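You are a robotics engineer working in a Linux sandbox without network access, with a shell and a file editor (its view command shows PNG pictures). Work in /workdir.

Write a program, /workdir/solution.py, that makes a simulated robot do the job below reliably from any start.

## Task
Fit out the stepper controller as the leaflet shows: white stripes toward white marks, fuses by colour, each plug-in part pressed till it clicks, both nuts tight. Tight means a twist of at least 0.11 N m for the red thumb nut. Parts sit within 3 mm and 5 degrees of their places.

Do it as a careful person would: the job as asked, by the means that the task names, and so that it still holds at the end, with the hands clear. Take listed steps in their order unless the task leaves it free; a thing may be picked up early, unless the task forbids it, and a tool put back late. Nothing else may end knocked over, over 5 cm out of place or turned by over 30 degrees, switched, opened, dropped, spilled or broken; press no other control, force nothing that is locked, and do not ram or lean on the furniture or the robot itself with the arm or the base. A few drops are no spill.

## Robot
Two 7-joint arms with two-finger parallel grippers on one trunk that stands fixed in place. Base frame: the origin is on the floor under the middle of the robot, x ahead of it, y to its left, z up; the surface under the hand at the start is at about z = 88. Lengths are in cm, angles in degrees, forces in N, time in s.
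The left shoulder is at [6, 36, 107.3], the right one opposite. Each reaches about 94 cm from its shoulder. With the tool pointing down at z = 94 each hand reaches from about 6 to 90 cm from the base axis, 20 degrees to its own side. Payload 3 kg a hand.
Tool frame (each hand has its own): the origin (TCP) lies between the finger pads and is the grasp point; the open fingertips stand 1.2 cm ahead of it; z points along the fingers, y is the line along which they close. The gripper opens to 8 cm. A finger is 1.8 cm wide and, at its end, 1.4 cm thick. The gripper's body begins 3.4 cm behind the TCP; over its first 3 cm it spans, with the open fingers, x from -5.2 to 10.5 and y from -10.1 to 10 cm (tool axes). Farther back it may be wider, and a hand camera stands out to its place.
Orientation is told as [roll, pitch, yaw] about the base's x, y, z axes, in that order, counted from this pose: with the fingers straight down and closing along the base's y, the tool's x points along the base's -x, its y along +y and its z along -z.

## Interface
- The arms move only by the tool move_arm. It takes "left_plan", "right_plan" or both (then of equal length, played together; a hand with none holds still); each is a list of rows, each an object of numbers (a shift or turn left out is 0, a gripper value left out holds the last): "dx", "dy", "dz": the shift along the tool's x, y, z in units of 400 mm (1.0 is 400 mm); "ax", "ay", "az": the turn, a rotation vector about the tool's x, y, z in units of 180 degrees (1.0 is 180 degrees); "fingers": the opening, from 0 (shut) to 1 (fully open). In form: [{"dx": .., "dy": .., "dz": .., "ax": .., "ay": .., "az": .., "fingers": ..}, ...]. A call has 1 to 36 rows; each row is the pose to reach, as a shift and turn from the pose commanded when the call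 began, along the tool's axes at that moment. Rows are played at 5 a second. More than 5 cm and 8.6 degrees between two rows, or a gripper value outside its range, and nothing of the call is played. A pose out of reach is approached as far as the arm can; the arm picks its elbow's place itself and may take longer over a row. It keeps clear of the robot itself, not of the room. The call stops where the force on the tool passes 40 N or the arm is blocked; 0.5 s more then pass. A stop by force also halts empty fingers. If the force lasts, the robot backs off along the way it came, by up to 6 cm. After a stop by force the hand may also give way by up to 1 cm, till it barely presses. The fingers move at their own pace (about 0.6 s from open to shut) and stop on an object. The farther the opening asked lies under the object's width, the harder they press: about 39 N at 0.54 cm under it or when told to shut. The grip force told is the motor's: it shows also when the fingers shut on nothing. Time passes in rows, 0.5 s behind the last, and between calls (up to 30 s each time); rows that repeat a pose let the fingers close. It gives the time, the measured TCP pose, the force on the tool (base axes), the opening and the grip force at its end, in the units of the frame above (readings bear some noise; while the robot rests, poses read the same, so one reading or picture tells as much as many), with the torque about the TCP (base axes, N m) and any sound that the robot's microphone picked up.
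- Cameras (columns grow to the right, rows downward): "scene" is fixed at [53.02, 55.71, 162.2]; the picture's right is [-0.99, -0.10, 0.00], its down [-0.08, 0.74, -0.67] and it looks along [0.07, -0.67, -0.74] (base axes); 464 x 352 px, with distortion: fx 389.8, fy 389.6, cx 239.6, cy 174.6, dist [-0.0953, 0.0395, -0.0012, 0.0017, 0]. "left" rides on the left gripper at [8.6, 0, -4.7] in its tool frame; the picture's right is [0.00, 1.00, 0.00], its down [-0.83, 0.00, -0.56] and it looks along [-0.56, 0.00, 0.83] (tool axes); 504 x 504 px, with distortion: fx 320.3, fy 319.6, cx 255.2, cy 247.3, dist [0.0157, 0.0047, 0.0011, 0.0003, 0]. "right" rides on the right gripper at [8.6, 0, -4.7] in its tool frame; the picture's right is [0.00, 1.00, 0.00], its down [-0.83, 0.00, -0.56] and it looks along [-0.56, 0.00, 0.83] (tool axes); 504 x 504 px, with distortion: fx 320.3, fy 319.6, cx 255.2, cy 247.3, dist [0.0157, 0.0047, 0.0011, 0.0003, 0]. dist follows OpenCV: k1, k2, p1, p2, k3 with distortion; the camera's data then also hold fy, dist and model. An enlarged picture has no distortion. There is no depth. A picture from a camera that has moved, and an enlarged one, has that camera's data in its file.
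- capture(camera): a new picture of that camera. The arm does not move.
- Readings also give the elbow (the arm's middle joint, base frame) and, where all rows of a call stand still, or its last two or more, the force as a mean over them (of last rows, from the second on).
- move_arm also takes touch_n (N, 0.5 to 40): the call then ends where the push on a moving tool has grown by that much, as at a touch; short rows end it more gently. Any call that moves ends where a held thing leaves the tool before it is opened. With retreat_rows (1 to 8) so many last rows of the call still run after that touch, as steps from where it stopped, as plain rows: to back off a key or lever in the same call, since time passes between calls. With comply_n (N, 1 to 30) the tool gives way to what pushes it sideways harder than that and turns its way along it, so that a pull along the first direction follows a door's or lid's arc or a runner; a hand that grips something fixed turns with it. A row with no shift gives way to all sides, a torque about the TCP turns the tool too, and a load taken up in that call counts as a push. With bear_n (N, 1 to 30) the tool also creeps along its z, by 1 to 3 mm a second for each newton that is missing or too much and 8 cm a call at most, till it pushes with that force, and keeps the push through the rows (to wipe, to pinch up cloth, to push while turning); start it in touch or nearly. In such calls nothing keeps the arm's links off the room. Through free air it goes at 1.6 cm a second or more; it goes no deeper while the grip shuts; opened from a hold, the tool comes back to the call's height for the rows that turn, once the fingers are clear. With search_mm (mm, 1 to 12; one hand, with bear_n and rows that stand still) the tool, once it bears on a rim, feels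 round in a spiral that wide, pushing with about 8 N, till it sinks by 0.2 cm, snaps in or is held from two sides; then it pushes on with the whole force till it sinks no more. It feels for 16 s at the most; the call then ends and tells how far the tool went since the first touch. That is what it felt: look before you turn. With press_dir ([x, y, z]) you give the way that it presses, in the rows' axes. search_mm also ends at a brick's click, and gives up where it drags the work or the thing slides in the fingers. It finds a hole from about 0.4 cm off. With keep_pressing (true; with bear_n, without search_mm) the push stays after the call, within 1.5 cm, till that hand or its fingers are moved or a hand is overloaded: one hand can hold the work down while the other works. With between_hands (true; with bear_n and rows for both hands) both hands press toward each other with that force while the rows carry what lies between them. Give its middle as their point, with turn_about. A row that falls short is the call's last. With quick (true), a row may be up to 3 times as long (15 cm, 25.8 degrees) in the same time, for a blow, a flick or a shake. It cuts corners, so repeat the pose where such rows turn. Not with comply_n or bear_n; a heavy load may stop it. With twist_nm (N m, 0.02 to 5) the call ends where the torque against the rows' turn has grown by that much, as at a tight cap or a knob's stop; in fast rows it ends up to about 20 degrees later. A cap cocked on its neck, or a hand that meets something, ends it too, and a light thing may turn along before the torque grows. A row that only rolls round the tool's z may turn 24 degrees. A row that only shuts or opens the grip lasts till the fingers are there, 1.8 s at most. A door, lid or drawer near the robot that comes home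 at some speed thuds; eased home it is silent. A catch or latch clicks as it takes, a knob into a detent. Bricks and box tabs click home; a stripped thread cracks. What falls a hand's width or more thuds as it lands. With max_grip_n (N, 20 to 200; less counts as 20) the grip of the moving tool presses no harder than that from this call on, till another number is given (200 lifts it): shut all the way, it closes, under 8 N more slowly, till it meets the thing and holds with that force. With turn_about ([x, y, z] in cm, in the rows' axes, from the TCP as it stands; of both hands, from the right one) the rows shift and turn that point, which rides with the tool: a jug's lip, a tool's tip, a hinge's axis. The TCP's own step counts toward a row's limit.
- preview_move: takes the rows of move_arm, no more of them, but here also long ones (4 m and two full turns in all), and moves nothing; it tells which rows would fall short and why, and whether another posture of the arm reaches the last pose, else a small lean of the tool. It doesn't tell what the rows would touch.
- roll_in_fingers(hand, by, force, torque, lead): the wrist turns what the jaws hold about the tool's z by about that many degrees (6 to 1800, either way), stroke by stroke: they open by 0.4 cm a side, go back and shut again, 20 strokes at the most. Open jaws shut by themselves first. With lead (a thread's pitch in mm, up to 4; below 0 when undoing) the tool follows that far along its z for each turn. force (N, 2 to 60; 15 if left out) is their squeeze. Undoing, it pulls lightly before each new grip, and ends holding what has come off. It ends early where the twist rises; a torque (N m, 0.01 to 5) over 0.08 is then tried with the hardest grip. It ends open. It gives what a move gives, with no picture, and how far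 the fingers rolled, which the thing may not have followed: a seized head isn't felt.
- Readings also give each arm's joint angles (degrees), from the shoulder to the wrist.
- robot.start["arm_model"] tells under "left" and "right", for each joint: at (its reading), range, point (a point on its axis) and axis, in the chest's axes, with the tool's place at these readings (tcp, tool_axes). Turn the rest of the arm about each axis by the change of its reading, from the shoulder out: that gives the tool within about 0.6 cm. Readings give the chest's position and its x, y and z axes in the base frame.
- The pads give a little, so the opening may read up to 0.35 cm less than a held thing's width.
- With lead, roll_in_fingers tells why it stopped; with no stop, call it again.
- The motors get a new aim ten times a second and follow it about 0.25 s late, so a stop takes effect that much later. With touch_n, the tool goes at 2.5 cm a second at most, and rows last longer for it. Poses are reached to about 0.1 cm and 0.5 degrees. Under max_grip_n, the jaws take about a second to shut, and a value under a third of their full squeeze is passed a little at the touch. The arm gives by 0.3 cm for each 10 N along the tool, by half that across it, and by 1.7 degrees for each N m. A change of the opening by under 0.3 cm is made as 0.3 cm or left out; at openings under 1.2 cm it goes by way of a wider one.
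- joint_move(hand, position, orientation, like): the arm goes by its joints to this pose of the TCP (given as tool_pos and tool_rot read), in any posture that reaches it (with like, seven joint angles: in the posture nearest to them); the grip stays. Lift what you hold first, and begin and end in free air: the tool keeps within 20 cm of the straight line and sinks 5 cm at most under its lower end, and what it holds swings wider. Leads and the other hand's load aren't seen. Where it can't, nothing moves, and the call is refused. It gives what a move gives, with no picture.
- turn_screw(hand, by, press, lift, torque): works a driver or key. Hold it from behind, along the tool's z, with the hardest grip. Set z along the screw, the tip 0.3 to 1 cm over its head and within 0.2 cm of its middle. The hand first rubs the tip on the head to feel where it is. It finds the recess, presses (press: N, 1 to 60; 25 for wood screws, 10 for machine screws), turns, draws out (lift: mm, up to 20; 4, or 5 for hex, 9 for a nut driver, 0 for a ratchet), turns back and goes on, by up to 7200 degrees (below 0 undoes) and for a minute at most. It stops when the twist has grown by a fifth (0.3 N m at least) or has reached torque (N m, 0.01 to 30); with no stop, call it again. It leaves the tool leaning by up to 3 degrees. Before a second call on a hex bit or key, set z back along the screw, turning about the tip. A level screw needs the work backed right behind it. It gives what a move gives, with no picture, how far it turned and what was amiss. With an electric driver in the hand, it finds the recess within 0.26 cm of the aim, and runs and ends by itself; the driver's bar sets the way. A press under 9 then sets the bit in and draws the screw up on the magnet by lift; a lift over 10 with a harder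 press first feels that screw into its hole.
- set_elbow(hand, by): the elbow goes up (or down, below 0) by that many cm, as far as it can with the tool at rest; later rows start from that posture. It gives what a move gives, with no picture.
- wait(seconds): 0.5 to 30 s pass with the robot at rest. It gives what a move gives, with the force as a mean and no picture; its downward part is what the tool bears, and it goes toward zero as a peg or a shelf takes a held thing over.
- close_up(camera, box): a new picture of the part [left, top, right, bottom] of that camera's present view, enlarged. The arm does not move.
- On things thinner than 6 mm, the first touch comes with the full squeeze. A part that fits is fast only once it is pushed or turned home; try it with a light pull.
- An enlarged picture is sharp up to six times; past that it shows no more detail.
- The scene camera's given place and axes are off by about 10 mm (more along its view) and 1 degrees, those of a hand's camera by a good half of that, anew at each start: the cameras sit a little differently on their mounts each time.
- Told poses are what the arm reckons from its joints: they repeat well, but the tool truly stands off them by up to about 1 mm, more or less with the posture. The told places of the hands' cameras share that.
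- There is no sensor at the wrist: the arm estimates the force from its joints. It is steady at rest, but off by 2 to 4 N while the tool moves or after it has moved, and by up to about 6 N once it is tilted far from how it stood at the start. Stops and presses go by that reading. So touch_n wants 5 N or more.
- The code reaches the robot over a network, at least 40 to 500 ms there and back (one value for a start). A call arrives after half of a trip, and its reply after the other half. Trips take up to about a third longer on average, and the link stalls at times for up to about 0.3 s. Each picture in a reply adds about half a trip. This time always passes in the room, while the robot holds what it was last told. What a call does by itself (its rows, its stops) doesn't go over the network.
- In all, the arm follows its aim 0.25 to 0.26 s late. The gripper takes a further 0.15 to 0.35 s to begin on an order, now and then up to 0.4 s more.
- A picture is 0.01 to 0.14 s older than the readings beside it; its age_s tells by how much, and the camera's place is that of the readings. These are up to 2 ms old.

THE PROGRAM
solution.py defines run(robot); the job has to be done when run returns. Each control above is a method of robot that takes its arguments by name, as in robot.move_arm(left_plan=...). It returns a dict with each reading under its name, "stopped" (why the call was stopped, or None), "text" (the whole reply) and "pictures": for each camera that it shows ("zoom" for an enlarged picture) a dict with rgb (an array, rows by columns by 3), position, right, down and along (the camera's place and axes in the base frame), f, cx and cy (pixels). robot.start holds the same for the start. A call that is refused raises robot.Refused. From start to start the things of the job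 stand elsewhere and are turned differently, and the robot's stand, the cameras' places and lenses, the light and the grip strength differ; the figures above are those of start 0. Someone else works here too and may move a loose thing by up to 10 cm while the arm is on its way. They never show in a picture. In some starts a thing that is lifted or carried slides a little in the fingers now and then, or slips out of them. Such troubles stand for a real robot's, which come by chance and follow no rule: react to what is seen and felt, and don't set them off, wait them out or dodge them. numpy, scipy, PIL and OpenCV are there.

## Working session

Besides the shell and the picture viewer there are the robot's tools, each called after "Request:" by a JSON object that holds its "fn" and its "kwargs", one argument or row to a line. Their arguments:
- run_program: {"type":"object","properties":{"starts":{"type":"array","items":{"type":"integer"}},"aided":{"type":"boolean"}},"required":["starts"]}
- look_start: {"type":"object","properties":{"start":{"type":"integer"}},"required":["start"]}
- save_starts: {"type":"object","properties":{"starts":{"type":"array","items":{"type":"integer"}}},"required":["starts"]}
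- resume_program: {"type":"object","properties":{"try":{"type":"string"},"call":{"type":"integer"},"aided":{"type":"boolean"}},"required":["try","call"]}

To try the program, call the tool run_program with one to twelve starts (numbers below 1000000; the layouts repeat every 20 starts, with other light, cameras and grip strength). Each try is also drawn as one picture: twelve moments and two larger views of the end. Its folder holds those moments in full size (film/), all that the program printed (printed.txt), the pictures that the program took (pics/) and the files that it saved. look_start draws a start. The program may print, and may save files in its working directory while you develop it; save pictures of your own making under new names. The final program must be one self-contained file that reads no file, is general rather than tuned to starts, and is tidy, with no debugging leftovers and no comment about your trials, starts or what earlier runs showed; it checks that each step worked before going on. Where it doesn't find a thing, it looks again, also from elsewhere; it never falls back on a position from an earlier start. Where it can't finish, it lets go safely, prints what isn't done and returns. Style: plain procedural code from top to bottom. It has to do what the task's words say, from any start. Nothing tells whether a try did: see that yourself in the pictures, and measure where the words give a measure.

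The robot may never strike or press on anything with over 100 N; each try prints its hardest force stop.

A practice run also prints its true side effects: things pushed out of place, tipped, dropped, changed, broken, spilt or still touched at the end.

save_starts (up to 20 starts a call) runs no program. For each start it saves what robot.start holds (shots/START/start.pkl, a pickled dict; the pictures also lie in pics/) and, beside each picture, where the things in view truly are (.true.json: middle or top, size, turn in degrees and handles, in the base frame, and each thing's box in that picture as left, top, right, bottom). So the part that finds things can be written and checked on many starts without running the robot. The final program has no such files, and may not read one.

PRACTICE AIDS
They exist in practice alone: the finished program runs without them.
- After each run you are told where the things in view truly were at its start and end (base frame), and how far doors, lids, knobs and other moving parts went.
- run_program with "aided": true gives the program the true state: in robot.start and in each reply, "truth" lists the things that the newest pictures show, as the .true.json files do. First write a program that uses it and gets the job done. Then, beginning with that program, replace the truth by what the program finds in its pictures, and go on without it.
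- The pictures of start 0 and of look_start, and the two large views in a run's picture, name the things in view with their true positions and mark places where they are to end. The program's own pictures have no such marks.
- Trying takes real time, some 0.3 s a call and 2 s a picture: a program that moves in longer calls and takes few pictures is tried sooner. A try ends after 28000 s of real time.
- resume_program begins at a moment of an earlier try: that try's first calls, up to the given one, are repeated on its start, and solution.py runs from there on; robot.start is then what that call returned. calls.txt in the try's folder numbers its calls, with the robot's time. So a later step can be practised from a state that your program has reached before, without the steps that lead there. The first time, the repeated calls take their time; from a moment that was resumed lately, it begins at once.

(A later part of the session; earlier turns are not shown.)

Request:
{"fn": "run_program", "kwargs": {
  "starts": [0,6,9,11]
}}

```text
start 0: the program ran to its end; ended at 85 s after 34 calls; force stops 0; side effects: none; picture: runs/008_start0/film.png
truly, at the start (base frame, cm): controller base middle [62.9, -2.1, 94.6], turned -92.0 degrees; white pillar middle [68.5, 20.3, 91.9], turned -92.0 degrees; white pillar middle [67.0, -24.9, 91.9], turned -92.0 degrees; fan bridge middle [73.9, -2.5, 91.9], turned -92.0 degrees; purple motor driver middle [58.6, 11.4, 91.4], turned -92.0 degrees; green terminal block middle [63.2, 11.3, 91.4], turned -92.0 degrees; purple motor driver middle [58.7, 16.0, 91.4], turned -2.0 degrees; green terminal block middle [63.3, 15.9, 91.4], turned -92.0 degrees; purple motor driver middle [58.9, 20.6, 91.4],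 turned -92.0 degrees; green terminal block middle [63.5, 20.5, 91.4], turned -2.0 degrees; purple motor driver middle [59.0, 25.2, 91.4], turned 178.0 degrees; green terminal block middle [63.6, 25.0, 91.4], turned -92.0 degrees; red fuse middle [57.5, -20.0, 91.4], turned -92.0 degrees; blue fuse middle [57.3, -24.6, 91.4], turned -92.0 degrees; yellow fuse middle [57.6, -15.4, 91.4], turned -92.0 degrees; orange relay middle [62.2, -15.5, 91.5], turned -92.0 degrees
truly, at the end (base frame, cm): controller base middle [62.9, -2.1, 94.6], turned -92.0 degrees; white pillar middle [68.5, 20.3, 91.9], turned -92.0 degrees; white pillar middle [67.0, -24.9, 91.9], turned -92.0 degrees; fan bridge middle [73.9, -2.5, 91.9], turned -92.0 degrees; purple motor driver middle [58.6, 11.4, 91.4], turned -92.0 degrees; green terminal block middle [63.2, 11.3, 91.4], turned -92.0 degrees; purple motor driver middle [58.7, 16.0, 91.4], turned -2.0 degrees; green terminal block middle [63.3, 15.9, 91.4], turned -92.0 degrees; purple motor driver middle [58.9, 20.6, 91.4], turned -92.0 degrees; green terminal block middle [63.5, 20.5, 91.4], turned -2.0 degrees; purple motor driver middle [59.0, 25.2, 91.4], turned 178.0 degrees; green terminal block middle [63.6, 25.0, 91.4], turned -92.0 degrees; red fuse middle [57.5, -20.0, 91.4], turned -92.0 degrees; blue fuse middle [57.3, -24.6, 91.4], turned -92.0 degrees; yellow fuse middle [57.6, -15.4, 91.4], turned -92.0 degrees; orange relay middle [62.2, -15.5, 91.5], turned -92.0 degrees
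  look v001 right t=5
     refine board 0.39 [ 61.68  -1.74  94.85  -0.36   0.37 -92.26]
  look v002 right t=11
     refine board 0.52 [ 0.08  0.16  0.02 -0.38  0.68  0.25]
  look v003 right t=17
     refine board 0.52 [ 0.05  0.02 -0.45 -0.37  0.42  0.27]
  look v004 right t=23
     refine board 0.63 [-0.55  0.67  0.    0.09  0.64  0.2 ]
  look v005 right t=31
     refine board 0.67 [ 0.88  0.27 -0.01 -0.4   0.21  0.3 ]
  look v006 right t=38
     refine board 0.56 [ 1.51  0.89 -0.31 -0.17 -0.26  0.4 ]
  look v007 right t=44
     refine board 0.61 [ 1.39  0.89  0.03 -0.54 -0.45  0.28]
  CAL right [-0.14  0.38  1.04 -0.39 -0.39 -0.28] [ 62.85  -2.15  94.3   -0.    -0.   -92.03]
  look v008 right t=52
  look v009 left t=56
     refine board 0.56 [ 0.61 -0.76 -0.58 -0.38 -0.55 -0.01]
  look v010 left t=61
     refine board 0.58 [ 0.63 -0.56 -0.86 -0.41 -0.34 -0.16]
  look v011 left t=65
     refine board 0.68 [ 0.95 -0.06 -0.63  0.21 -0.46  0.09]
  look v012 left t=70
     refine board 0.67 [-0.15 -0.96 -0.62 -0.71 -0.17  0.  ]
  look v013 left t=75
     refine board 0.54 [-0.69 -0.64 -0.85 -0.31  0.54 -0.07]
  look v014 left t=79
     refine board 0.56 [-0.87 -0.62 -0.59 -0.32  0.35 -0.03]
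  CAL left [ 0.48  0.75  0.07 -0.43  0.48  0.09] [ 62.89  -2.1   94.15  -0.    -0.   -91.81]
  look v015 left t=85
  look v016 left t=87

start 6: the program ran to its end; ended at 76 s after 34 calls; force stops 0; side effects: none; picture: runs/008_start6/film.png
truly, at the start (base frame, cm): controller base middle [69.2, -12.0, 94.6], turned -91.0 degrees; white pillar middle [74.3, 10.5, 91.9], turned -91.0 degrees; white pillar middle [73.8, -34.7, 91.9], turned -91.0 degrees; fan bridge middle [80.2, -12.1, 91.9], turned -91.0 degrees; purple motor driver middle [64.5, 1.5, 91.4], turned -91.0 degrees; green terminal block middle [69.1, 1.4, 91.4], turned -91.0 degrees; purple motor driver middle [64.6, 6.1, 91.4], turned -1.0 degrees; green terminal block middle [69.2, 6.0, 91.4], turned -91.0 degrees; purple motor driver middle [64.7, 10.7, 91.4], turned -91.0 degrees; green terminal block middle [69.3, 10.6, 91.4], turned -1.0 degrees; purple motor driver middle [64.7, 15.3, 91.4], turned 179.0 degrees; green terminal block middle [69.3, 15.2, 91.4], turned -91.0 degrees; red fuse middle [64.2, -29.9, 91.4], turned -91.0 degrees; blue fuse middle [64.1, -34.5, 91.4], turned -91.0 degrees; yellow fuse middle [64.2, -25.3, 91.4], turned -91.0 degrees; orange relay middle [68.8, -25.4, 91.5], turned -91.0 degrees
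truly, at the end (base frame, cm): controller base middle [69.2, -12.0, 94.6], turned -91.0 degrees; white pillar middle [74.3, 10.5, 91.9], turned -91.0 degrees; white pillar middle [73.8, -34.7, 91.9], turned -91.0 degrees; fan bridge middle [80.2, -12.1, 91.9], turned -91.0 degrees; purple motor driver middle [64.5, 1.5, 91.4], turned -91.0 degrees; green terminal block middle [69.1, 1.4, 91.4], turned -91.0 degrees; purple motor driver middle [64.6, 6.1, 91.4], turned -1.0 degrees; green terminal block middle [69.2, 6.0, 91.4], turned -91.0 degrees; purple motor driver middle [64.7, 10.7, 91.4], turned -91.0 degrees; green terminal block middle [69.3, 10.6, 91.4], turned -1.0 degrees; purple motor driver middle [64.7, 15.3, 91.4], turned 179.0 degrees; green terminal block middle [69.3, 15.2, 91.4], turned -91.0 degrees; red fuse middle [64.2, -29.9, 91.4], turned -91.0 degrees; blue fuse middle [64.1, -34.5, 91.4], turned -91.0 degrees; yellow fuse middle [64.2, -25.3, 91.4], turned -91.0 degrees; orange relay middle [68.8, -25.4, 91.5], turned -91.0 degrees
  look v001 right t=5
     refine board 0.41 [ 69.14 -12.18  94.21  -0.19  -1.   -90.72]
  look v002 right t=13
     refine board 0.56 [ 0.05 -0.25  0.31 -0.48 -0.29  0.45]
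  look v003 right t=18
     refine board 0.55 [ 0.03 -0.35  0.15 -0.16 -0.3   0.44]
  look v004 right t=24
     refine board 0.69 [-0.14 -0.32  0.27 -0.29 -0.02  0.44]
  look v005 right t=31
     refine board 0.72 [ 0.14 -0.05  0.3  -0.26 -0.24  0.56]
  look v006 right t=37
     refine board 0.62 [ 0.15  0.12  0.21  0.16 -0.11  0.45]
  look v007 right t=44
     refine board 0.65 [ 0.05  0.15  0.32  0.07 -0.09  0.51]
  CAL right [ 0.33 -0.13  0.43 -0.2  -0.36  0.67] [ 69.08 -12.03  94.11  -0.    -0.   -90.98]
  look v008 right t=51
  look v009 left t=55
     refine board 0.49 [ 0.66 -0.01  0.54  0.79 -0.26  0.37]
  look v010 left t=60
     refine board 0.51 [ 0.62 -0.18  0.5   0.44 -0.32  0.2 ]
  look v011 left t=64
     refine board 0.64 [0.55 0.52 0.54 0.53 0.4  0.48]
  look v012 left t=69
     refine board 0.61 [ 0.35 -0.42  0.54  0.24 -0.72  0.34]
  look v013 left t=73
     refine board 0.46 [-0.26 -0.46  0.55 -0.24 -0.75  0.37]
  look v014 left t=78
     refine board 0.53 [-0.15 -0.47  0.56 -0.06 -0.93  0.43]
  CAL left [ 0.76  0.17  0.45  0.75 -0.36  0.77] [ 69.21 -12.04  94.24  -0.    -0.   -91.41]
  look v015 left t=83
  look v016 left t=85

start 9: the program ran to its end; ended at 83 s after 34 calls; force stops 0; side effects: none; picture: runs/008_start9/film.png
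truly, at the start (base frame, cm): controller base middle [67.9, 9.3, 94.6], turned -90.0 degrees; white pillar middle [72.9, 31.9, 91.9], turned -90.0 degrees; white pillar middle [72.6, -13.3, 91.9], turned -90.0 degrees; fan bridge middle [78.9, 9.2, 91.9], turned -90.0 degrees; purple motor driver middle [63.2, 22.7, 91.4], turned -90.0 degrees; green terminal block middle [67.8, 22.7, 91.4], turned -90.0 degrees; purple motor driver middle [63.2, 27.3, 91.4], turned 0.0 degrees; green terminal block middle [67.8, 27.3, 91.4], turned -90.0 degrees; purple motor driver middle [63.3, 31.9, 91.4], turned -90.0 degrees; green terminal block middle [67.9, 31.9, 91.4], turned 0.0 degrees; purple motor driver middle [63.3, 36.5, 91.4], turned 180.0 degrees; green terminal block middle [67.9, 36.5, 91.4], turned -90.0 degrees; red fuse middle [63.0, -8.7, 91.4], turned -90.0 degrees; blue fuse middle [63.0, -13.3, 91.4], turned -90.0 degrees; yellow fuse middle [63.0, -4.1, 91.4], turned -90.0 degrees; orange relay middle [67.6, -4.1, 91.5], turned -90.0 degrees
truly, at the end (base frame, cm): controller base middle [67.9, 9.3, 94.6], turned -90.0 degrees; white pillar middle [72.9, 31.9, 91.9], turned -90.0 degrees; white pillar middle [72.6, -13.3, 91.9], turned -90.0 degrees; fan bridge middle [78.9, 9.2, 91.9], turned -90.0 degrees; purple motor driver middle [63.2, 22.7, 91.4], turned -90.0 degrees; green terminal block middle [67.8, 22.7, 91.4], turned -90.0 degrees; purple motor driver middle [63.2, 27.3, 91.4], turned 0.0 degrees; green terminal block middle [67.8, 27.3, 91.4], turned -90.0 degrees; purple motor driver middle [63.3, 31.9, 91.4], turned -90.0 degrees; green terminal block middle [67.9, 31.9, 91.4], turned 0.0 degrees; purple motor driver middle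 [63.3, 36.5, 91.4], turned 180.0 degrees; green terminal block middle [67.9, 36.5, 91.4], turned -90.0 degrees; red fuse middle [63.0, -8.7, 91.4], turned -90.0 degrees; blue fuse middle [63.0, -13.3, 91.4], turned -90.0 degrees; yellow fuse middle [63.0, -4.1, 91.4], turned -90.0 degrees; orange relay middle [67.6, -4.1, 91.5], turned -90.0 degrees
  look v001 right t=4
     refine board 0.43 [ 67.97   8.87  93.59  -0.16   0.02 -90.19]
  look v002 right t=13
     refine board 0.56 [-0.2  -0.07  0.25 -0.22 -0.39 -0.44]
  look v003 right t=19
     refine board 0.54 [-0.19  0.03  0.29 -0.28 -0.34 -0.75]
  look v004 right t=25
     refine board 0.68 [-0.22 -0.24  0.26 -0.54 -0.03 -0.51]
  look v005 right t=32
     refine board 0.69 [-0.3   0.08  0.23  0.05 -0.44 -0.42]
  look v006 right t=37
     refine board 0.57 [-0.57  0.11  0.24  0.17 -0.37 -0.58]
  look v007 right t=44
     refine board 0.61 [-0.47  0.07  0.21  0.47 -0.05 -0.53]
  CAL right [ 0.06  0.06 -0.34 -0.3   0.4   0.05] [ 67.85   9.28  94.2   -0.    -0.   -90.47]
  look v008 right t=50
  look v009 left t=55
     refine board 0.57 [ 0.32 -0.22  0.07  0.1  -0.43  0.17]
  look v010 left t=59
     refine board 0.58 [ 0.31 -0.25 -0.05 -0.08 -0.34  0.12]
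  look v011 left t=63
     refine board 0.7 [ 0.38  0.22  0.01  0.26 -0.24  0.3 ]
  look v012 left t=68
     refine board 0.64 [-0.07 -0.48  0.08 -0.36 -0.2   0.22]
  look v013 left t=72
     refine board 0.52 [-0.54 -0.4  -0.04 -0.26 -0.13  0.2 ]
  look v014 left t=77
     refine board 0.58 [-0.5  -0.42  0.09 -0.24 -0.1   0.33]
  CAL left [0.49 0.21 0.3  0.09 0.   0.43] [ 67.94   9.46  94.11  -0.    -0.   -90.55]
  look v015 left t=81
  look v016 left t=84

start 11: the program ran to its end; ended at 74 s after 34 calls; force stops 0; side effects: none; picture: runs/008_start11/film.png
truly, at the start (base frame, cm): controller base middle [57.0, 3.8, 94.6], turned -92.0 degrees; white pillar middle [62.6, 26.2, 91.9], turned -92.0 degrees; white pillar middle [61.0, -19.0, 91.9], turned -92.0 degrees; fan bridge middle [68.0, 3.4, 91.9], turned -92.0 degrees; purple motor driver middle [52.6, 17.3, 91.4], turned -92.0 degrees; green terminal block middle [57.2, 17.2, 91.4], turned -92.0 degrees; purple motor driver middle [52.8, 21.9, 91.4], turned -2.0 degrees; green terminal block middle [57.4, 21.8, 91.4], turned -92.0 degrees; purple motor driver middle [53.0, 26.5, 91.4], turned -92.0 degrees; green terminal block middle [57.6, 26.4, 91.4], turned -2.0 degrees; purple motor driver middle [53.1, 31.1, 91.4], turned 178.0 degrees; green terminal block middle [57.7, 31.0, 91.4], turned -92.0 degrees; red fuse middle [51.5, -14.0, 91.4], turned -92.0 degrees; blue fuse middle [51.4, -18.6, 91.4], turned -92.0 degrees; yellow fuse middle [51.7, -9.4, 91.4], turned -92.0 degrees; orange relay middle [56.3, -9.6, 91.5], turned -92.0 degrees
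truly, at the end (base frame, cm): controller base middle [57.0, 3.8, 94.6], turned -92.0 degrees; white pillar middle [62.6, 26.2, 91.9], turned -92.0 degrees; white pillar middle [61.0, -19.0, 91.9], turned -92.0 degrees; fan bridge middle [68.0, 3.4, 91.9], turned -92.0 degrees; purple motor driver middle [52.6, 17.3, 91.4], turned -92.0 degrees; green terminal block middle [57.2, 17.2, 91.4], turned -92.0 degrees; purple motor driver middle [52.8, 21.9, 91.4], turned -2.0 degrees; green terminal block middle [57.4, 21.8, 91.4], turned -92.0 degrees; purple motor driver middle [53.0, 26.5, 91.4], turned -92.0 degrees; green terminal block middle [57.6, 26.4, 91.4], turned -2.0 degrees; purple motor driver middle [53.1, 31.1, 91.4], turned 178.0 degrees; green terminal block middle [57.7, 31.0, 91.4], turned -92.0 degrees; red fuse middle [51.5, -14.0, 91.4], turned -92.0 degrees; blue fuse middle [51.4, -18.6, 91.4], turned -92.0 degrees; yellow fuse middle [51.7, -9.4, 91.4], turned -92.0 degrees; orange relay middle [56.3, -9.6, 91.5], turned -92.0 degrees
  look v001 right t=3
     refine board 0.42 [ 56.93   3.65  93.27   0.73  -0.03 -92.02]
  look v002 right t=12
     refine board 0.55 [-0.11 -0.14  0.28 -0.19 -0.42 -0.58]
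  look v003 right t=17
     refine board 0.52 [-0.07  0.17  0.24 -0.05 -0.27 -0.65]
  look v004 right t=23
     refine board 0.63 [-0.18 -0.09  0.24 -0.46 -0.33 -0.58]
  look v005 right t=30
     refine board 0.67 [-0.08 -0.07  0.19  0.53 -0.36 -0.45]
  look v006 right t=37
     refine board 0.58 [-0.23  0.02  0.24  0.32 -0.28 -0.66]
  look v007 right t=43
     refine board 0.62 [-0.01 -0.05  0.21  0.64 -0.31 -0.52]
  CAL right [-0.29  0.45 -0.58 -0.19  0.78 -0.22] [ 56.92   3.75  94.28  -0.    -0.   -91.93]
  look v008 right t=50
  look v009 left t=55
     refine board 0.5 [ 0.07 -0.1  -0.31  0.03 -0.84 -0.41]
  look v010 left t=59
     refine board 0.53 [ 0.16 -0.   -0.4   0.14 -0.69 -0.61]
  look v011 left t=64
     refine board 0.65 [ 0.16  0.11 -0.4   0.84 -0.46 -0.33]
  look v012 left t=69
     refine board 0.61 [-0.11 -0.13 -0.37 -0.75 -0.83 -0.56]
  look v013 left t=74
     refine board 0.49 [-0.24 -0.12 -0.39 -0.67 -0.13 -0.7 ]
  look v014 left t=77
     refine board 0.53 [-0.28 -0.04 -0.39 -0.52 -0.15 -0.38]
  CAL left [-0.29  0.32 -0.05  0.12  1.25 -0.12] [ 57.06   3.84  94.12  -0.    -0.   -91.55]
  look v015 left t=83
  look v016 left t=84
```

```bash
cd /workdir; for d in $(ls -d runs/* | tail -4); do echo $d; grep -v look $d/printed.txt | cut -c1-200; tail -1 $d/printed.txt; done
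```

```text
runs/008_start0
     refine board 0.39 [ 61.68  -1.74  94.85  -0.36   0.37 -92.26]
     refine board 0.52 [ 0.08  0.16  0.02 -0.38  0.68  0.25]
     refine board 0.52 [ 0.05  0.02 -0.45 -0.37  0.42  0.27]
     refine board 0.63 [-0.55  0.67  0.    0.09  0.64  0.2 ]
     refine board 0.67 [ 0.88  0.27 -0.01 -0.4   0.21  0.3 ]
     refine board 0.56 [ 1.51  0.89 -0.31 -0.17 -0.26  0.4 ]
     refine board 0.61 [ 1.39  0.89  0.03 -0.54 -0.45  0.28]
  CAL right [-0.14  0.38  1.04 -0.39 -0.39 -0.28] [ 62.85  -2.15  94.3   -0.    -0.   -92.03]
     refine board 0.56 [ 0.61 -0.76 -0.58 -0.38 -0.55 -0.01]
     refine board 0.58 [ 0.63 -0.56 -0.86 -0.41 -0.34 -0.16]
     refine board 0.68 [ 0.95 -0.06 -0.63  0.21 -0.46  0.09]
     refine board 0.67 [-0.15 -0.96 -0.62 -0.71 -0.17  0.  ]
     refine board 0.54 [-0.69 -0.64 -0.85 -0.31  0.54 -0.07]
     refine board 0.56 [-0.87 -0.62 -0.59 -0.32  0.35 -0.03]
  CAL left [ 0.48  0.75  0.07 -0.43  0.48  0.09] [ 62.89  -2.1   94.15  -0.    -0.   -91.81]
  look v016 left t=87
runs/008_start11
     refine board 0.42 [ 56.93   3.65  93.27   0.73  -0.03 -92.02]
     refine board 0.55 [-0.11 -0.14  0.28 -0.19 -0.42 -0.58]
     refine board 0.52 [-0.07  0.17  0.24 -0.05 -0.27 -0.65]
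     refine board 0.63 [-0.18 -0.09  0.24 -0.46 -0.33 -0.58]
     refine board 0.67 [-0.08 -0.07  0.19  0.53 -0.36 -0.45]
     refine board 0.58 [-0.23  0.02  0.24  0.32 -0.28 -0.66]
     refine board 0.62 [-0.01 -0.05  0.21  0.64 -0.31 -0.52]
  CAL right [-0.29  0.45 -0.58 -0.19  0.78 -0.22] [ 56.92   3.75  94.28  -0.    -0.   -91.93]
     refine board 0.5 [ 0.07 -0.1  -0.31  0.03 -0.84 -0.41]
     refine board 0.53 [ 0.16 -0.   -0.4   0.14 -0.69 -0.61]
     refine board 0.65 [ 0.16  0.11 -0.4   0.84 -0.46 -0.33]
     refine board 0.61 [-0.11 -0.13 -0.37 -0.75 -0.83 -0.56]
     refine board 0.49 [-0.24 -0.12 -0.39 -0.67 -0.13 -0.7 ]
     refine board 0.53 [-0.28 -0.04 -0.39 -0.52 -0.15 -0.38]
  CAL left [-0.29  0.32 -0.05  0.12  1.25 -0.12] [ 57.06   3.84  94.12  -0.    -0.   -91.55]
  look v016 left t=84
runs/008_start6
     refine board 0.41 [ 69.14 -12.18  94.21  -0.19  -1.   -90.72]
     refine board 0.56 [ 0.05 -0.25  0.31 -0.48 -0.29  0.45]
     refine board 0.55 [ 0.03 -0.35  0.15 -0.16 -0.3   0.44]
     refine board 0.69 [-0.14 -0.32  0.27 -0.29 -0.02  0.44]
     refine board 0.72 [ 0.14 -0.05  0.3  -0.26 -0.24  0.56]
     refine board 0.62 [ 0.15  0.12  0.21  0.16 -0.11  0.45]
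     refine board 0.65 [ 0.05  0.15  0.32  0.07 -0.09  0.51]
  CAL right [ 0.33 -0.13  0.43 -0.2  -0.36  0.67] [ 69.08 -12.03  94.11  -0.    -0.   -90.98]
     refine board 0.49 [ 0.66 -0.01  0.54  0.79 -0.26  0.37]
     refine board 0.51 [ 0.62 -0.18  0.5   0.44 -0.32  0.2 ]
     refine board 0.64 [0.55 0.52 0.54 0.53 0.4  0.48]
     refine board 0.61 [ 0.35 -0.42  0.54  0.24 -0.72  0.34]
     refine board 0.46 [-0.26 -0.46  0.55 -0.24 -0.75  0.37]
     refine board 0.53 [-0.15 -0.47  0.56 -0.06 -0.93  0.43]
  CAL left [ 0.76  0.17  0.45  0.75 -0.36  0.77] [ 69.21 -12.04  94.24  -0.    -0.   -91.41]
  look v016 left t=85
runs/008_start9
     refine board 0.43 [ 67.97   8.87  93.59  -0.16   0.02 -90.19]
     refine board 0.56 [-0.2  -0.07  0.25 -0.22 -0.39 -0.44]
     refine board 0.54 [-0.19  0.03  0.29 -0.28 -0.34 -0.75]
     refine board 0.68 [-0.22 -0.24  0.26 -0.54 -0.03 -0.51]
     refine board 0.69 [-0.3   0.08  0.23  0.05 -0.44 -0.42]
     refine board 0.57 [-0.57  0.11  0.24  0.17 -0.37 -0.58]
     refine board 0.61 [-0.47  0.07  0.21  0.47 -0.05 -0.53]
  CAL right [ 0.06  0.06 -0.34 -0.3   0.4   0.05] [ 67.85   9.28  94.2   -0.    -0.   -90.47]
     refine board 0.57 [ 0.32 -0.22  0.07  0.1  -0.43  0.17]
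     refine board 0.58 [ 0.31 -0.25 -0.05 -0.08 -0.34  0.12]
     refine board 0.7 [ 0.38  0.22  0.01  0.26 -0.24  0.3 ]
     refine board 0.64 [-0.07 -0.48  0.08 -0.36 -0.2   0.22]
     refine board 0.52 [-0.54 -0.4  -0.04 -0.26 -0.13  0.2 ]
     refine board 0.58 [-0.5  -0.42  0.09 -0.24 -0.1   0.33]
  CAL left [0.49 0.21 0.3  0.09 0.   0.43] [ 67.94   9.46  94.11  -0.    -0.   -90.55]
  look v016 left t=84
```

```bash
cd /workdir && ls && cat build.sh && cat src/a_model.py
```

```text
__pycache__
build.sh
pics
runs
shots
solution.py
src
start0
tmp
#!/bin/bash
# ./build.sh [dev [extra.py]]
cd /workdir; cat src/[a-z]_*.py > solution.py
if [ "$1" = dev ]; then cat tmp/hooks.py >> solution.py; [ -n "$2" ] && cat $2 >> solution.py; fi
python3 -m py_compile solution.py
"""Fits out the stepper controller in the order of its leaflet.

Lengths are in cm and poses are 4 x 4 matrices. The board's frame has its origin in the middle of the
circuit board's top, x along the rows of sockets and y from the fuses to the terminal blocks. A part's
frame has its origin under its foot, with the white stripe toward -y.
"""
import cv2
import numpy as np
from numpy.linalg import inv, norm
from scipy.optimize import least_squares
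from scipy.spatial.transform import Rotation

# A solid is (x, y, width, depth, bottom, top, colour). Depth 0 makes it round, no height makes it a print.
COLUMNS = (-5.1, -1.7, 1.7, 5.1)
STUDS = [(x, 0.3, 0.49, 0, 0, 4.5, None) for x in (-8, 8)]
SOCKETS = ([(x, 4.4, 2.08, 1.18, 0, 0.7, "green") for x in COLUMNS]
           + [(x, 0.3, 1.58, 2.08, 0, 0.7, None) for x in COLUMNS]
           + [(x, -3.9, 1.93, 0.72, 0, 0.7, None) for x in (-7.4, -4.4, -1.4)]
           + [(x, -3.9, 1.58, 1.98, 0, 0.7, None) for x in (1.8, 5.0)]
           + [(-8, 3.9, 1.68, 3.08, 0, 0.7, None)])
MARKS = ([(x, 3.55, 1.82, 0.32, 0, 0, "white") for x in COLUMNS]
         + [(x, -1.05, 1.42, 0.37, 0, 0, "white") for x in COLUMNS]
         + [(-8, 2.05, 1.52, 0.37, 0, 0, "white")])
BOARD = (MARKS + SOCKETS + STUDS + [(8.2, y, 0.8, 0, 0, 0.6, None) for y in (3.5, 4.9)]
         + [(8.1, -3.9, 1.29, 1.29, 0, 0.68, None), (8.1, -3.9, 0.6, 0, 0.68, 1.75, None)])
HOUSING = [(0, 0, 19.6, 12.4, -3.75, 0, None)]
MAT_Z = -3.75
MAT_X, MAT_Y = (-29.0, 29.0), (-6.5, 13.0)
HUES = {"red": 0, "orange": 23, "yellow": 50, "green": 133, "board": 213, "blue": 225, "purple": 265}

SHAPES = {
    "terminal block": [(0, 0, 1.6, 0.7, 0, 0.6, None), (0, 0, 2.07, 1.14, 0.6, 1.9, "green"),
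                       (0, -0.44, 1.91, 0.25, 1.9, 1.9, "white")]
                      + [(x, 0.08, 0.345, 0, 1.9, 1.9, None) for x in (-0.75, -0.25, 0.25, 0.75)],
    "driver": [(0, 0, 1.08, 1.58, 0, 0.6, None), (0, 0, 1.55, 2.1, 0.6, 0.76, "purple"),
               (0, 0.155, 1.3, 1.4, 0.76, 0.95, None), (0, -0.87, 1.4, 0.3, 0.76, 0.9, "white")]
              + [(x * 0.295, 0.155, 0.12, 1.4, 0.95, 1.95, None) for x in range(-2, 3)],
    "module": [(0, 0, 1.2, 2.6, 0, 0.6, None), (0, 0, 1.8, 3.15, 0.6, 0.76, "dark"),
               (0, 0.25, 1.46, 1.96, 0.76, 1.52, None), (0, -1.28, 1.5, 0.4, 0.76, 1.0, "white")],
    "knob": [(0, 0, 1.8, 0, 0, 1.5, "dark"), (0, 0, 1.59, 0, 1.6, 1.6, None), (0, 0, 1.31, 0, 1.6, 1.6, None)],
    "relay": [(0, 0, 1.1, 1.5, 0, 0.6, None), (0, 0, 1.55, 1.95, 0.6, 2.14, "orange")],
    "pillar": [(0, 0, 1.4, 0, 0, 3.0, "pale"), (0, 0, 0.65, 0, 3.0, 3.0, None)],
    "nut": [(0, 0, 1.2, 0, 0, 0.3, None), (0, 0, 1.6, 0, 0.3, 1.2, "red"), (0, 0, 0.64, 0, 1.2, 1.2, None)],
    "bridge": [(0, 0, 18, 3.41, 0, 0.3, None)]
              + [(x, 0, 2.99, 2.99, 0.3, 1.28, "dark") for x in (-3.4, 3.4)]
              + [(x, 0, 2.78, 0, 1.28, 1.28, None) for x in (-3.4, 3.4)]
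              + [(x, 0, 0.58, 0, 0.3, 0.3, None) for x in (-8, 8)],
}
for shade in ("red", "blue", "yellow"):
    SHAPES[shade + " fuse"] = [(0, 0, 1.89, 0.5, 0.6, 1.8, shade)]

SHOULDERS = {"left": np.array([6.0, 36.0, 107.3]), "right": np.array([6.0, -36.0, 107.3])}
SIDE = {"left": 1, "right": -1}
DOWN = np.diag([-1.0, 1.0, -1.0, 1.0])
MOUNT = np.array([[0, -0.8268, -0.5625, 8.56], [1, 0, 0, 0], [0, -0.5625, 0.8268, -4.7], [0, 0, 0, 1]])
TIP = 1.2
ARM_REACH = 70.9

state = {}


class Failed(Exception):
    """A step did not work out."""


# ---------------------------------------------------------------- poses

def flat(x=0.0, y=0.0, z=0.0, yaw=0.0):
    """A shift with a turn about z, in degrees."""
    return nudge([x, y, z, 0, 0, yaw])


def nudge(vector):
    """The pose of a shift and a rotation vector in degrees."""
    pose = np.eye(4)
    pose[:3, :3] = Rotation.from_rotvec(vector[3:6], degrees=True).as_matrix()
    pose[:3, 3] = vector[:3]
    return pose


def unfold(pose):
    """The shift and the rotation vector of a pose."""
    return np.r_[pose[:3, 3], Rotation.from_matrix(pose[:3, :3]).as_rotvec(degrees=True)]


def carry(pose, points):
    return np.asarray(points, float) @ pose[:3, :3].T + pose[:3, 3]


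def raised(pose, height):
    return flat(z=height) @ pose


def yaw_of(pose):
    return np.degrees(np.arctan2(-pose[0, 1], pose[1, 1]))


def wrapped(angle, period=360):
    return (angle + period / 2) % period - period / 2
```

```bash
cd /workdir && cat src/b_vision.py
```

```text
# ---------------------------------------------------------------- matching shapes to pictures

def told_camera(picture):
    u, _, vt = np.linalg.svd(np.stack([picture["right"], picture["down"], picture["along"]], 1))
    pose = np.eye(4)
    pose[:3, :3], pose[:3, 3] = u @ vt, picture["position"]
    return pose


def make_view(picture, mount_error):
    rgb = np.asarray(picture["rgb"], np.float32)
    told = told_camera(picture)
    return {"told": told, "camera": told @ mount_error, "f": picture["f"], "rgb": rgb,
            "centre": np.array([picture["cx"], picture["cy"]]), "size": np.array(rgb.shape[1::-1]),
            "tones": cv2.GaussianBlur(np.log(rgb + 40) * 100, (0, 0), 1.0), "maps": {}}


def project(view, points):
    seen = carry(inv(view["camera"]), points)
    return seen[..., :2] / np.maximum(seen[..., 2:], 0.5) * view["f"] + view["centre"]


def in_picture(view, pixels):
    return ((pixels > 3) & (pixels < view["size"] - 4)).all(-1)


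def pixels_per_cm(view, pose):
    return view["f"] / max(carry(inv(view["camera"]), pose[:3, 3])[2], 5)


def sample(image, pixels):
    pixels = pixels.astype(np.float32)
    return cv2.remap(image, pixels[..., 0], pixels[..., 1], cv2.INTER_LINEAR)


def hidden(points, eye, solids):
    """Which points lie behind or inside the solids, as seen from the eye."""
    skin = 0.015
    ray = eye - points
    ray = np.where(abs(ray) < 1e-9, 1e-9, ray)
    behind = np.zeros(len(points), bool)
    for x, y, width, depth, bottom, top, _ in solids:
        if top == bottom:
            continue
        ends = (np.array([[bottom + skin], [top - skin]]) - points[:, 2]) / ray[:, 2]
        enter, leave = np.maximum(ends.min(0), 0), np.minimum(ends.max(0), 1)
        start = points[:, :2] - [x, y]
        if depth:
            half = np.array([width, depth]) / 2 - skin
            ends = np.stack([-half - start, half - start]) / ray[:, :2]
            first, last = ends.min(0).max(1), ends.max(0).min(1)
        else:
            a, b = (ray[:, :2] ** 2).sum(1), (start * ray[:, :2]).sum(1)
            root = np.sqrt(np.maximum(b * b - a * ((start ** 2).sum(1) - (width / 2 - skin) ** 2), 0))
            first, last = (-b - root) / a, (-b + root) / a
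        behind |= np.maximum(enter, first) < np.minimum(leave, last)
    return behind


def visible(view, solids, pose, points, blockers):
    eye = view["camera"][:3, 3]
    world = carry(pose, points)
    keep = in_picture(view, project(view, world))
    for place, others in [(pose, solids), *blockers]:
        back = inv(place)
        keep[keep] = ~hidden(carry(back, world[keep]), carry(back, eye), others)
    return keep


def outline(view, solids, pose, gap, blockers=()):
    """Points along the edges of a shape that are in sight, and the edges' directions, in its frame."""
    eye = carry(inv(pose), view["camera"][:3, 3])
    points, ways, lines = [], [], []
    for x, y, width, depth, bottom, top, _ in solids:
        if depth:
            corners = np.array([[-1, -1], [1, -1], [1, 1], [-1, 1]]) * [width / 2, depth / 2] + [x, y]
            lines += [((*corners[k - 1], z), (*corners[k], z)) for z in {bottom, top} for k in range(4)]
        else:
            angle = np.linspace(0, 2 * np.pi, int(np.pi * width / gap) + 3, endpoint=False)
            for z in {bottom, top}:
                points.append(np.c_[np.cos(angle), np.sin(angle), 0 * angle] * width / 2 + [x, y, z])
                ways.append(np.c_[-np.sin(angle), np.cos(angle), 0 * angle])
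            spread = np.arccos(min(1, width / 2 / np.hypot(eye[0] - x, eye[1] - y)))
            angle = np.arctan2(eye[1] - y, eye[0] - x) + np.array([spread, -spread])
            corners = np.c_[np.cos(angle), np.sin(angle)] * width / 2 + [x, y]
        if top > bottom:
            lines += [((*corner, bottom), (*corner, top)) for corner in corners]
    for start, end in np.array(lines).reshape(-1, 2, 3):
        length = norm(end - start)
        count = max(2, round(length / gap))
        points.append(start + np.arange(1, count)[:, None] / count * (end - start))
        ways.append(np.tile((end - start) / length, (count - 1, 1)))
    points, ways = np.vstack(points), np.vstack(ways)
    keep = visible(view, solids, pose, points, blockers)
    return points[keep], ways[keep]


def paintwork(view, solids, pose, blockers=()):
    """For each colour of a shape, points of that colour that are in sight, in its frame."""
    spots = {}
    spread = np.random.default_rng(0).uniform(-0.42, 0.42, (120, 3))
    for x, y, width, depth, bottom, top, colour in solids:
        if colour is None:
            continue
        unit = spread.copy()
        if top == bottom:
            unit = unit[:30]
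        elif depth:
            face = np.arange(len(unit)) % 3
            unit[np.arange(len(unit)), face] = np.copysign(0.5, unit[np.arange(len(unit)), face])
        else:
            unit[:, :2] *= np.where(np.arange(len(unit)) % 2, 0.5, 0.45)[:, None] / norm(unit[:, :2], axis=1)[:, None]
            unit[::2, 2] = np.copysign(0.5, unit[::2, 2])
        points = unit * [width, depth or width, top - bottom] + [x, y, (top + bottom) / 2]
        spots.setdefault(colour, []).append(points)
    spots = {colour: np.vstack(points) for colour, points in spots.items()}
    return {colour: points[visible(view, solids, pose, points, blockers)] for colour, points in spots.items()}


def colour_map(view, colour):
    """How well each pixel suits a colour, from 0 to 1."""
    if colour not in view["maps"]:
        hue, richness, light = cv2.split(cv2.cvtColor(cv2.GaussianBlur(view["rgb"], (0, 0), 0.8), cv2.COLOR_RGB2HSV))
        if colour in HUES:
            suits = np.exp(-0.5 * (wrapped(hue - HUES[colour]) / 14) ** 2) * np.clip(richness * 5 - 1, 0, 1)
        else:
            small = cv2.resize(light, (63, 63), interpolation=cv2.INTER_AREA).astype(np.uint8)
            ratio = light / (cv2.resize(cv2.medianBlur(small, 31), light.shape[::-1]) + 1.0)
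            low, high = {"dark": (0.75, 0.5), "white": (1.0, 1.3), "pale": (0.55, 0.95)}[colour]
            suits = np.clip((ratio - low) / (high - low), 0, 1)
            if colour != "dark":
                suits = suits * np.clip(3 - richness * 9, 0, 1)
        view["maps"][colour] = suits.astype(np.float32)
    return view["maps"][colour]


def edge_map(view, blur):
    """The picture's edges as vectors of twice their angle, spread over so many pixels."""
    blur = max(1.0, round(blur * 2) / 2)
    if blur not in view["maps"]:
        gx, gy = (cv2.Sobel(view["tones"], cv2.CV_32F, *order) / 8 for order in ((1, 0), (0, 1)))
        doubled = np.dstack([(gx * gx - gy * gy).mean(2), 2 * (gx * gy).mean(2)])
        power = norm(doubled, axis=2) + 1e-6
        floor = max(0.7, 3 * np.sqrt(np.median(power)))
        ridge = cv2.Canny((gx * 50).astype(np.int16), (gy * 50).astype(np.int16), 35 * floor, 60 * floor,
                          L2gradient=True) > 0
        field = doubled * (ridge / (power + floor ** 2))[..., None]
        field = cv2.GaussianBlur(field.astype(np.float32), (0, 0), blur) * blur * 2.5
        view["maps"][blur] = field / np.maximum(norm(field, axis=2, keepdims=True), 1)
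    return view["maps"][blur]


def edge_normals(view, pose, points, ways):
    pixels = project(view, carry(pose, points))
    along = project(view, carry(pose, points + 0.01 * ways)) - pixels
    return pixels, along[:, ::-1] * [-1, 1] / (norm(along, axis=1, keepdims=True) + 1e-9)


def moved(pose, anchor, change):
    """The pose after a shift and turn that are told in the anchor's frame."""
    return anchor @ nudge(change) @ inv(anchor) @ pose


def scores(view, solids, pose, anchor, changes, blur, blockers=()):
    """How well the shape's edges and its colours suit the picture after each of these small changes."""
    points, ways = outline(view, solids, pose, max(0.12, blur * 2) * (1.5 if len(solids) > 12 else 1), blockers)
    if len(points) < 15:
        return np.zeros((2, len(changes)))
    tweaked = [moved(pose, anchor, step) for step in np.eye(6) * 0.1]

    def shifted(spots):
        pixels = project(view, carry(pose, spots))
        slopes = np.stack([project(view, carry(other, spots)) - pixels for other in tweaked]) * 10
        return pixels.astype(np.float32) + np.tensordot(changes.astype(np.float32), slopes.astype(np.float32), 1)

    nx, ny = edge_normals(view, pose, points, ways)[1].T
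    found = sample(edge_map(view, blur * pixels_per_cm(view, pose)), shifted(points))
    edges = (found[..., 0] @ (nx * nx - ny * ny) + found[..., 1] @ (2 * nx * ny)) / len(points)
    colours, weights = [np.zeros(len(changes))], [1e-6]
    for colour, spots in paintwork(view, solids, pose, blockers).items():
        if len(spots):
            colours.append(sample(colour_map(view, colour), shifted(spots[::1 + len(spots) // 60])).mean(1))
            weights.append(min(len(spots), 20))
    return np.array([edges, np.average(colours, 0, weights)])


def merit(view, solids, pose, blockers=()):
    """How well a shape at this pose suits the picture, up to 1."""
    edges, colours = scores(view, solids, pose, pose, np.zeros((1, 6)), 0.035, blockers)[:, 0]
    return max(edges, 0) * (0.3 + 0.7 * colours)


def nearest_edges(view, pose, points, ways, reach):
    """For each point the best edge within so many pixels: its place, the way across it, and a weight."""
    pixels, normals = edge_normals(view, pose, points, ways)
    steps = np.arange(-reach - 1.5, reach + 1.6, 0.5)
    line = pixels[:, None] + steps[:, None] * normals[:, None]
    tones = sample(view["tones"], line)
    slope = norm(tones[:, 2:] - tones[:, :-2], axis=2)
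    before, middle, after, steps = slope[:, :-2], slope[:, 1:-1], slope[:, 2:], steps[2:-2]
    peaks = np.where((middle >= after) & (middle > before) & in_picture(view, line[:, 2:-2]), middle, 0)
    best = (np.arange(len(points)), (np.sqrt(peaks) * np.exp(-1.4 * (steps / reach) ** 2)).argmax(1))
    offset = steps[best[1]] + np.clip(0.25 * (before - after)[best]
                                      / np.minimum((before - 2 * middle + after)[best], -1e-6), -0.5, 0.5)
    return pixels + offset[:, None] * normals, normals, np.clip((peaks[best] - 1.5) / 5, 0, 1)


def fit(view, solids, pose, doubt, blockers=(), anchor=None, expected=None):
    """Moves a pose, by a millimetre or so, till the shape's edges lie on the picture's.

    doubt tells how far it may be from the expected pose along and about each axis of the anchor.
    """
    scale = pixels_per_cm(view, pose)
    anchor = flat(*pose[:3, 3]) if anchor is None else anchor
    expected = pose if expected is None else expected
    doubt = np.maximum(doubt, 1e-3)
    change = unfold(inv(anchor) @ pose @ inv(expected) @ anchor)
    for reach in (0.08, 0.06, 0.04, 0.04):
        points, ways = outline(view, solids, pose, 0.15 if len(solids) > 12 else 0.08, blockers)
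        if len(points) < 15:
            break
        reach = max(2.0, reach * scale)
        targets, normals, weights = nearest_edges(view, pose, points, ways, reach)
        weights = weights / (0.012 * scale) * np.sqrt((2 * len(solids) + 20) / len(points))

        def misses(vector):
            across = ((project(view, carry(moved(expected, anchor, vector), points)) - targets) * normals).sum(1)
            soft = reach / 3 * np.sign(across) * np.sqrt(np.log1p((3 * across / reach) ** 2))
            return np.r_[soft * weights, vector / doubt]

        change = least_squares(misses, change, x_scale=doubt, max_nfev=10).x
        pose = moved(expected, anchor, change)
    return pose


def climb(view, solids, pose, spread, blockers=(), anchor=None):
    """Tries ever smaller random changes of a pose and keeps those that suit the picture best."""
    chance = np.random.default_rng(1)
    for blur, share in ((0.08, 1.0), (0.06, 0.6), (0.04, 0.35), (0.03, 0.15)):
        about = flat(*pose[:3, 3]) if anchor is None else anchor
        changes = np.r_[np.zeros((1, 6)), chance.normal(size=(1200, 6)) * spread * share]
        score = [1, 0.5] @ scores(view, solids, pose, about, changes, blur, blockers)
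        pose = moved(pose, about, changes[score.argmax()])
    return pose


def slide(view, solids, guesses, span, step=0.1, blockers=()):
    """Slides each guess over a level square and gives the poses where they suit best, best first."""
    line = np.arange(-span, span + step / 2, step)
    changes = np.array([(x, y, 0, 0, 0, 0) for x in line for y in line])
    rough = []
    for guess in guesses:
        score = [1, 0.5] @ scores(view, solids, guess, flat(*guess[:3, 3]), changes, 0.8 * step, blockers)
        rough.append((score.max(), nudge(changes[score.argmax()]) @ guess))
    return [pose for _, pose in sorted(rough, key=lambda item: -item[0])]


def refine(view, solids, poses, spread, blockers=()):
    """Fits each of the rough poses and gives the best as (merit, pose)."""
    found = []
    for pose in poses:
        pose = fit(view, solids, climb(view, solids, pose, spread, blockers), 2 * np.array(spread), blockers)
        found.append((merit(view, solids, pose, blockers), pose))
    return max(found, key=lambda item: item[0])
```

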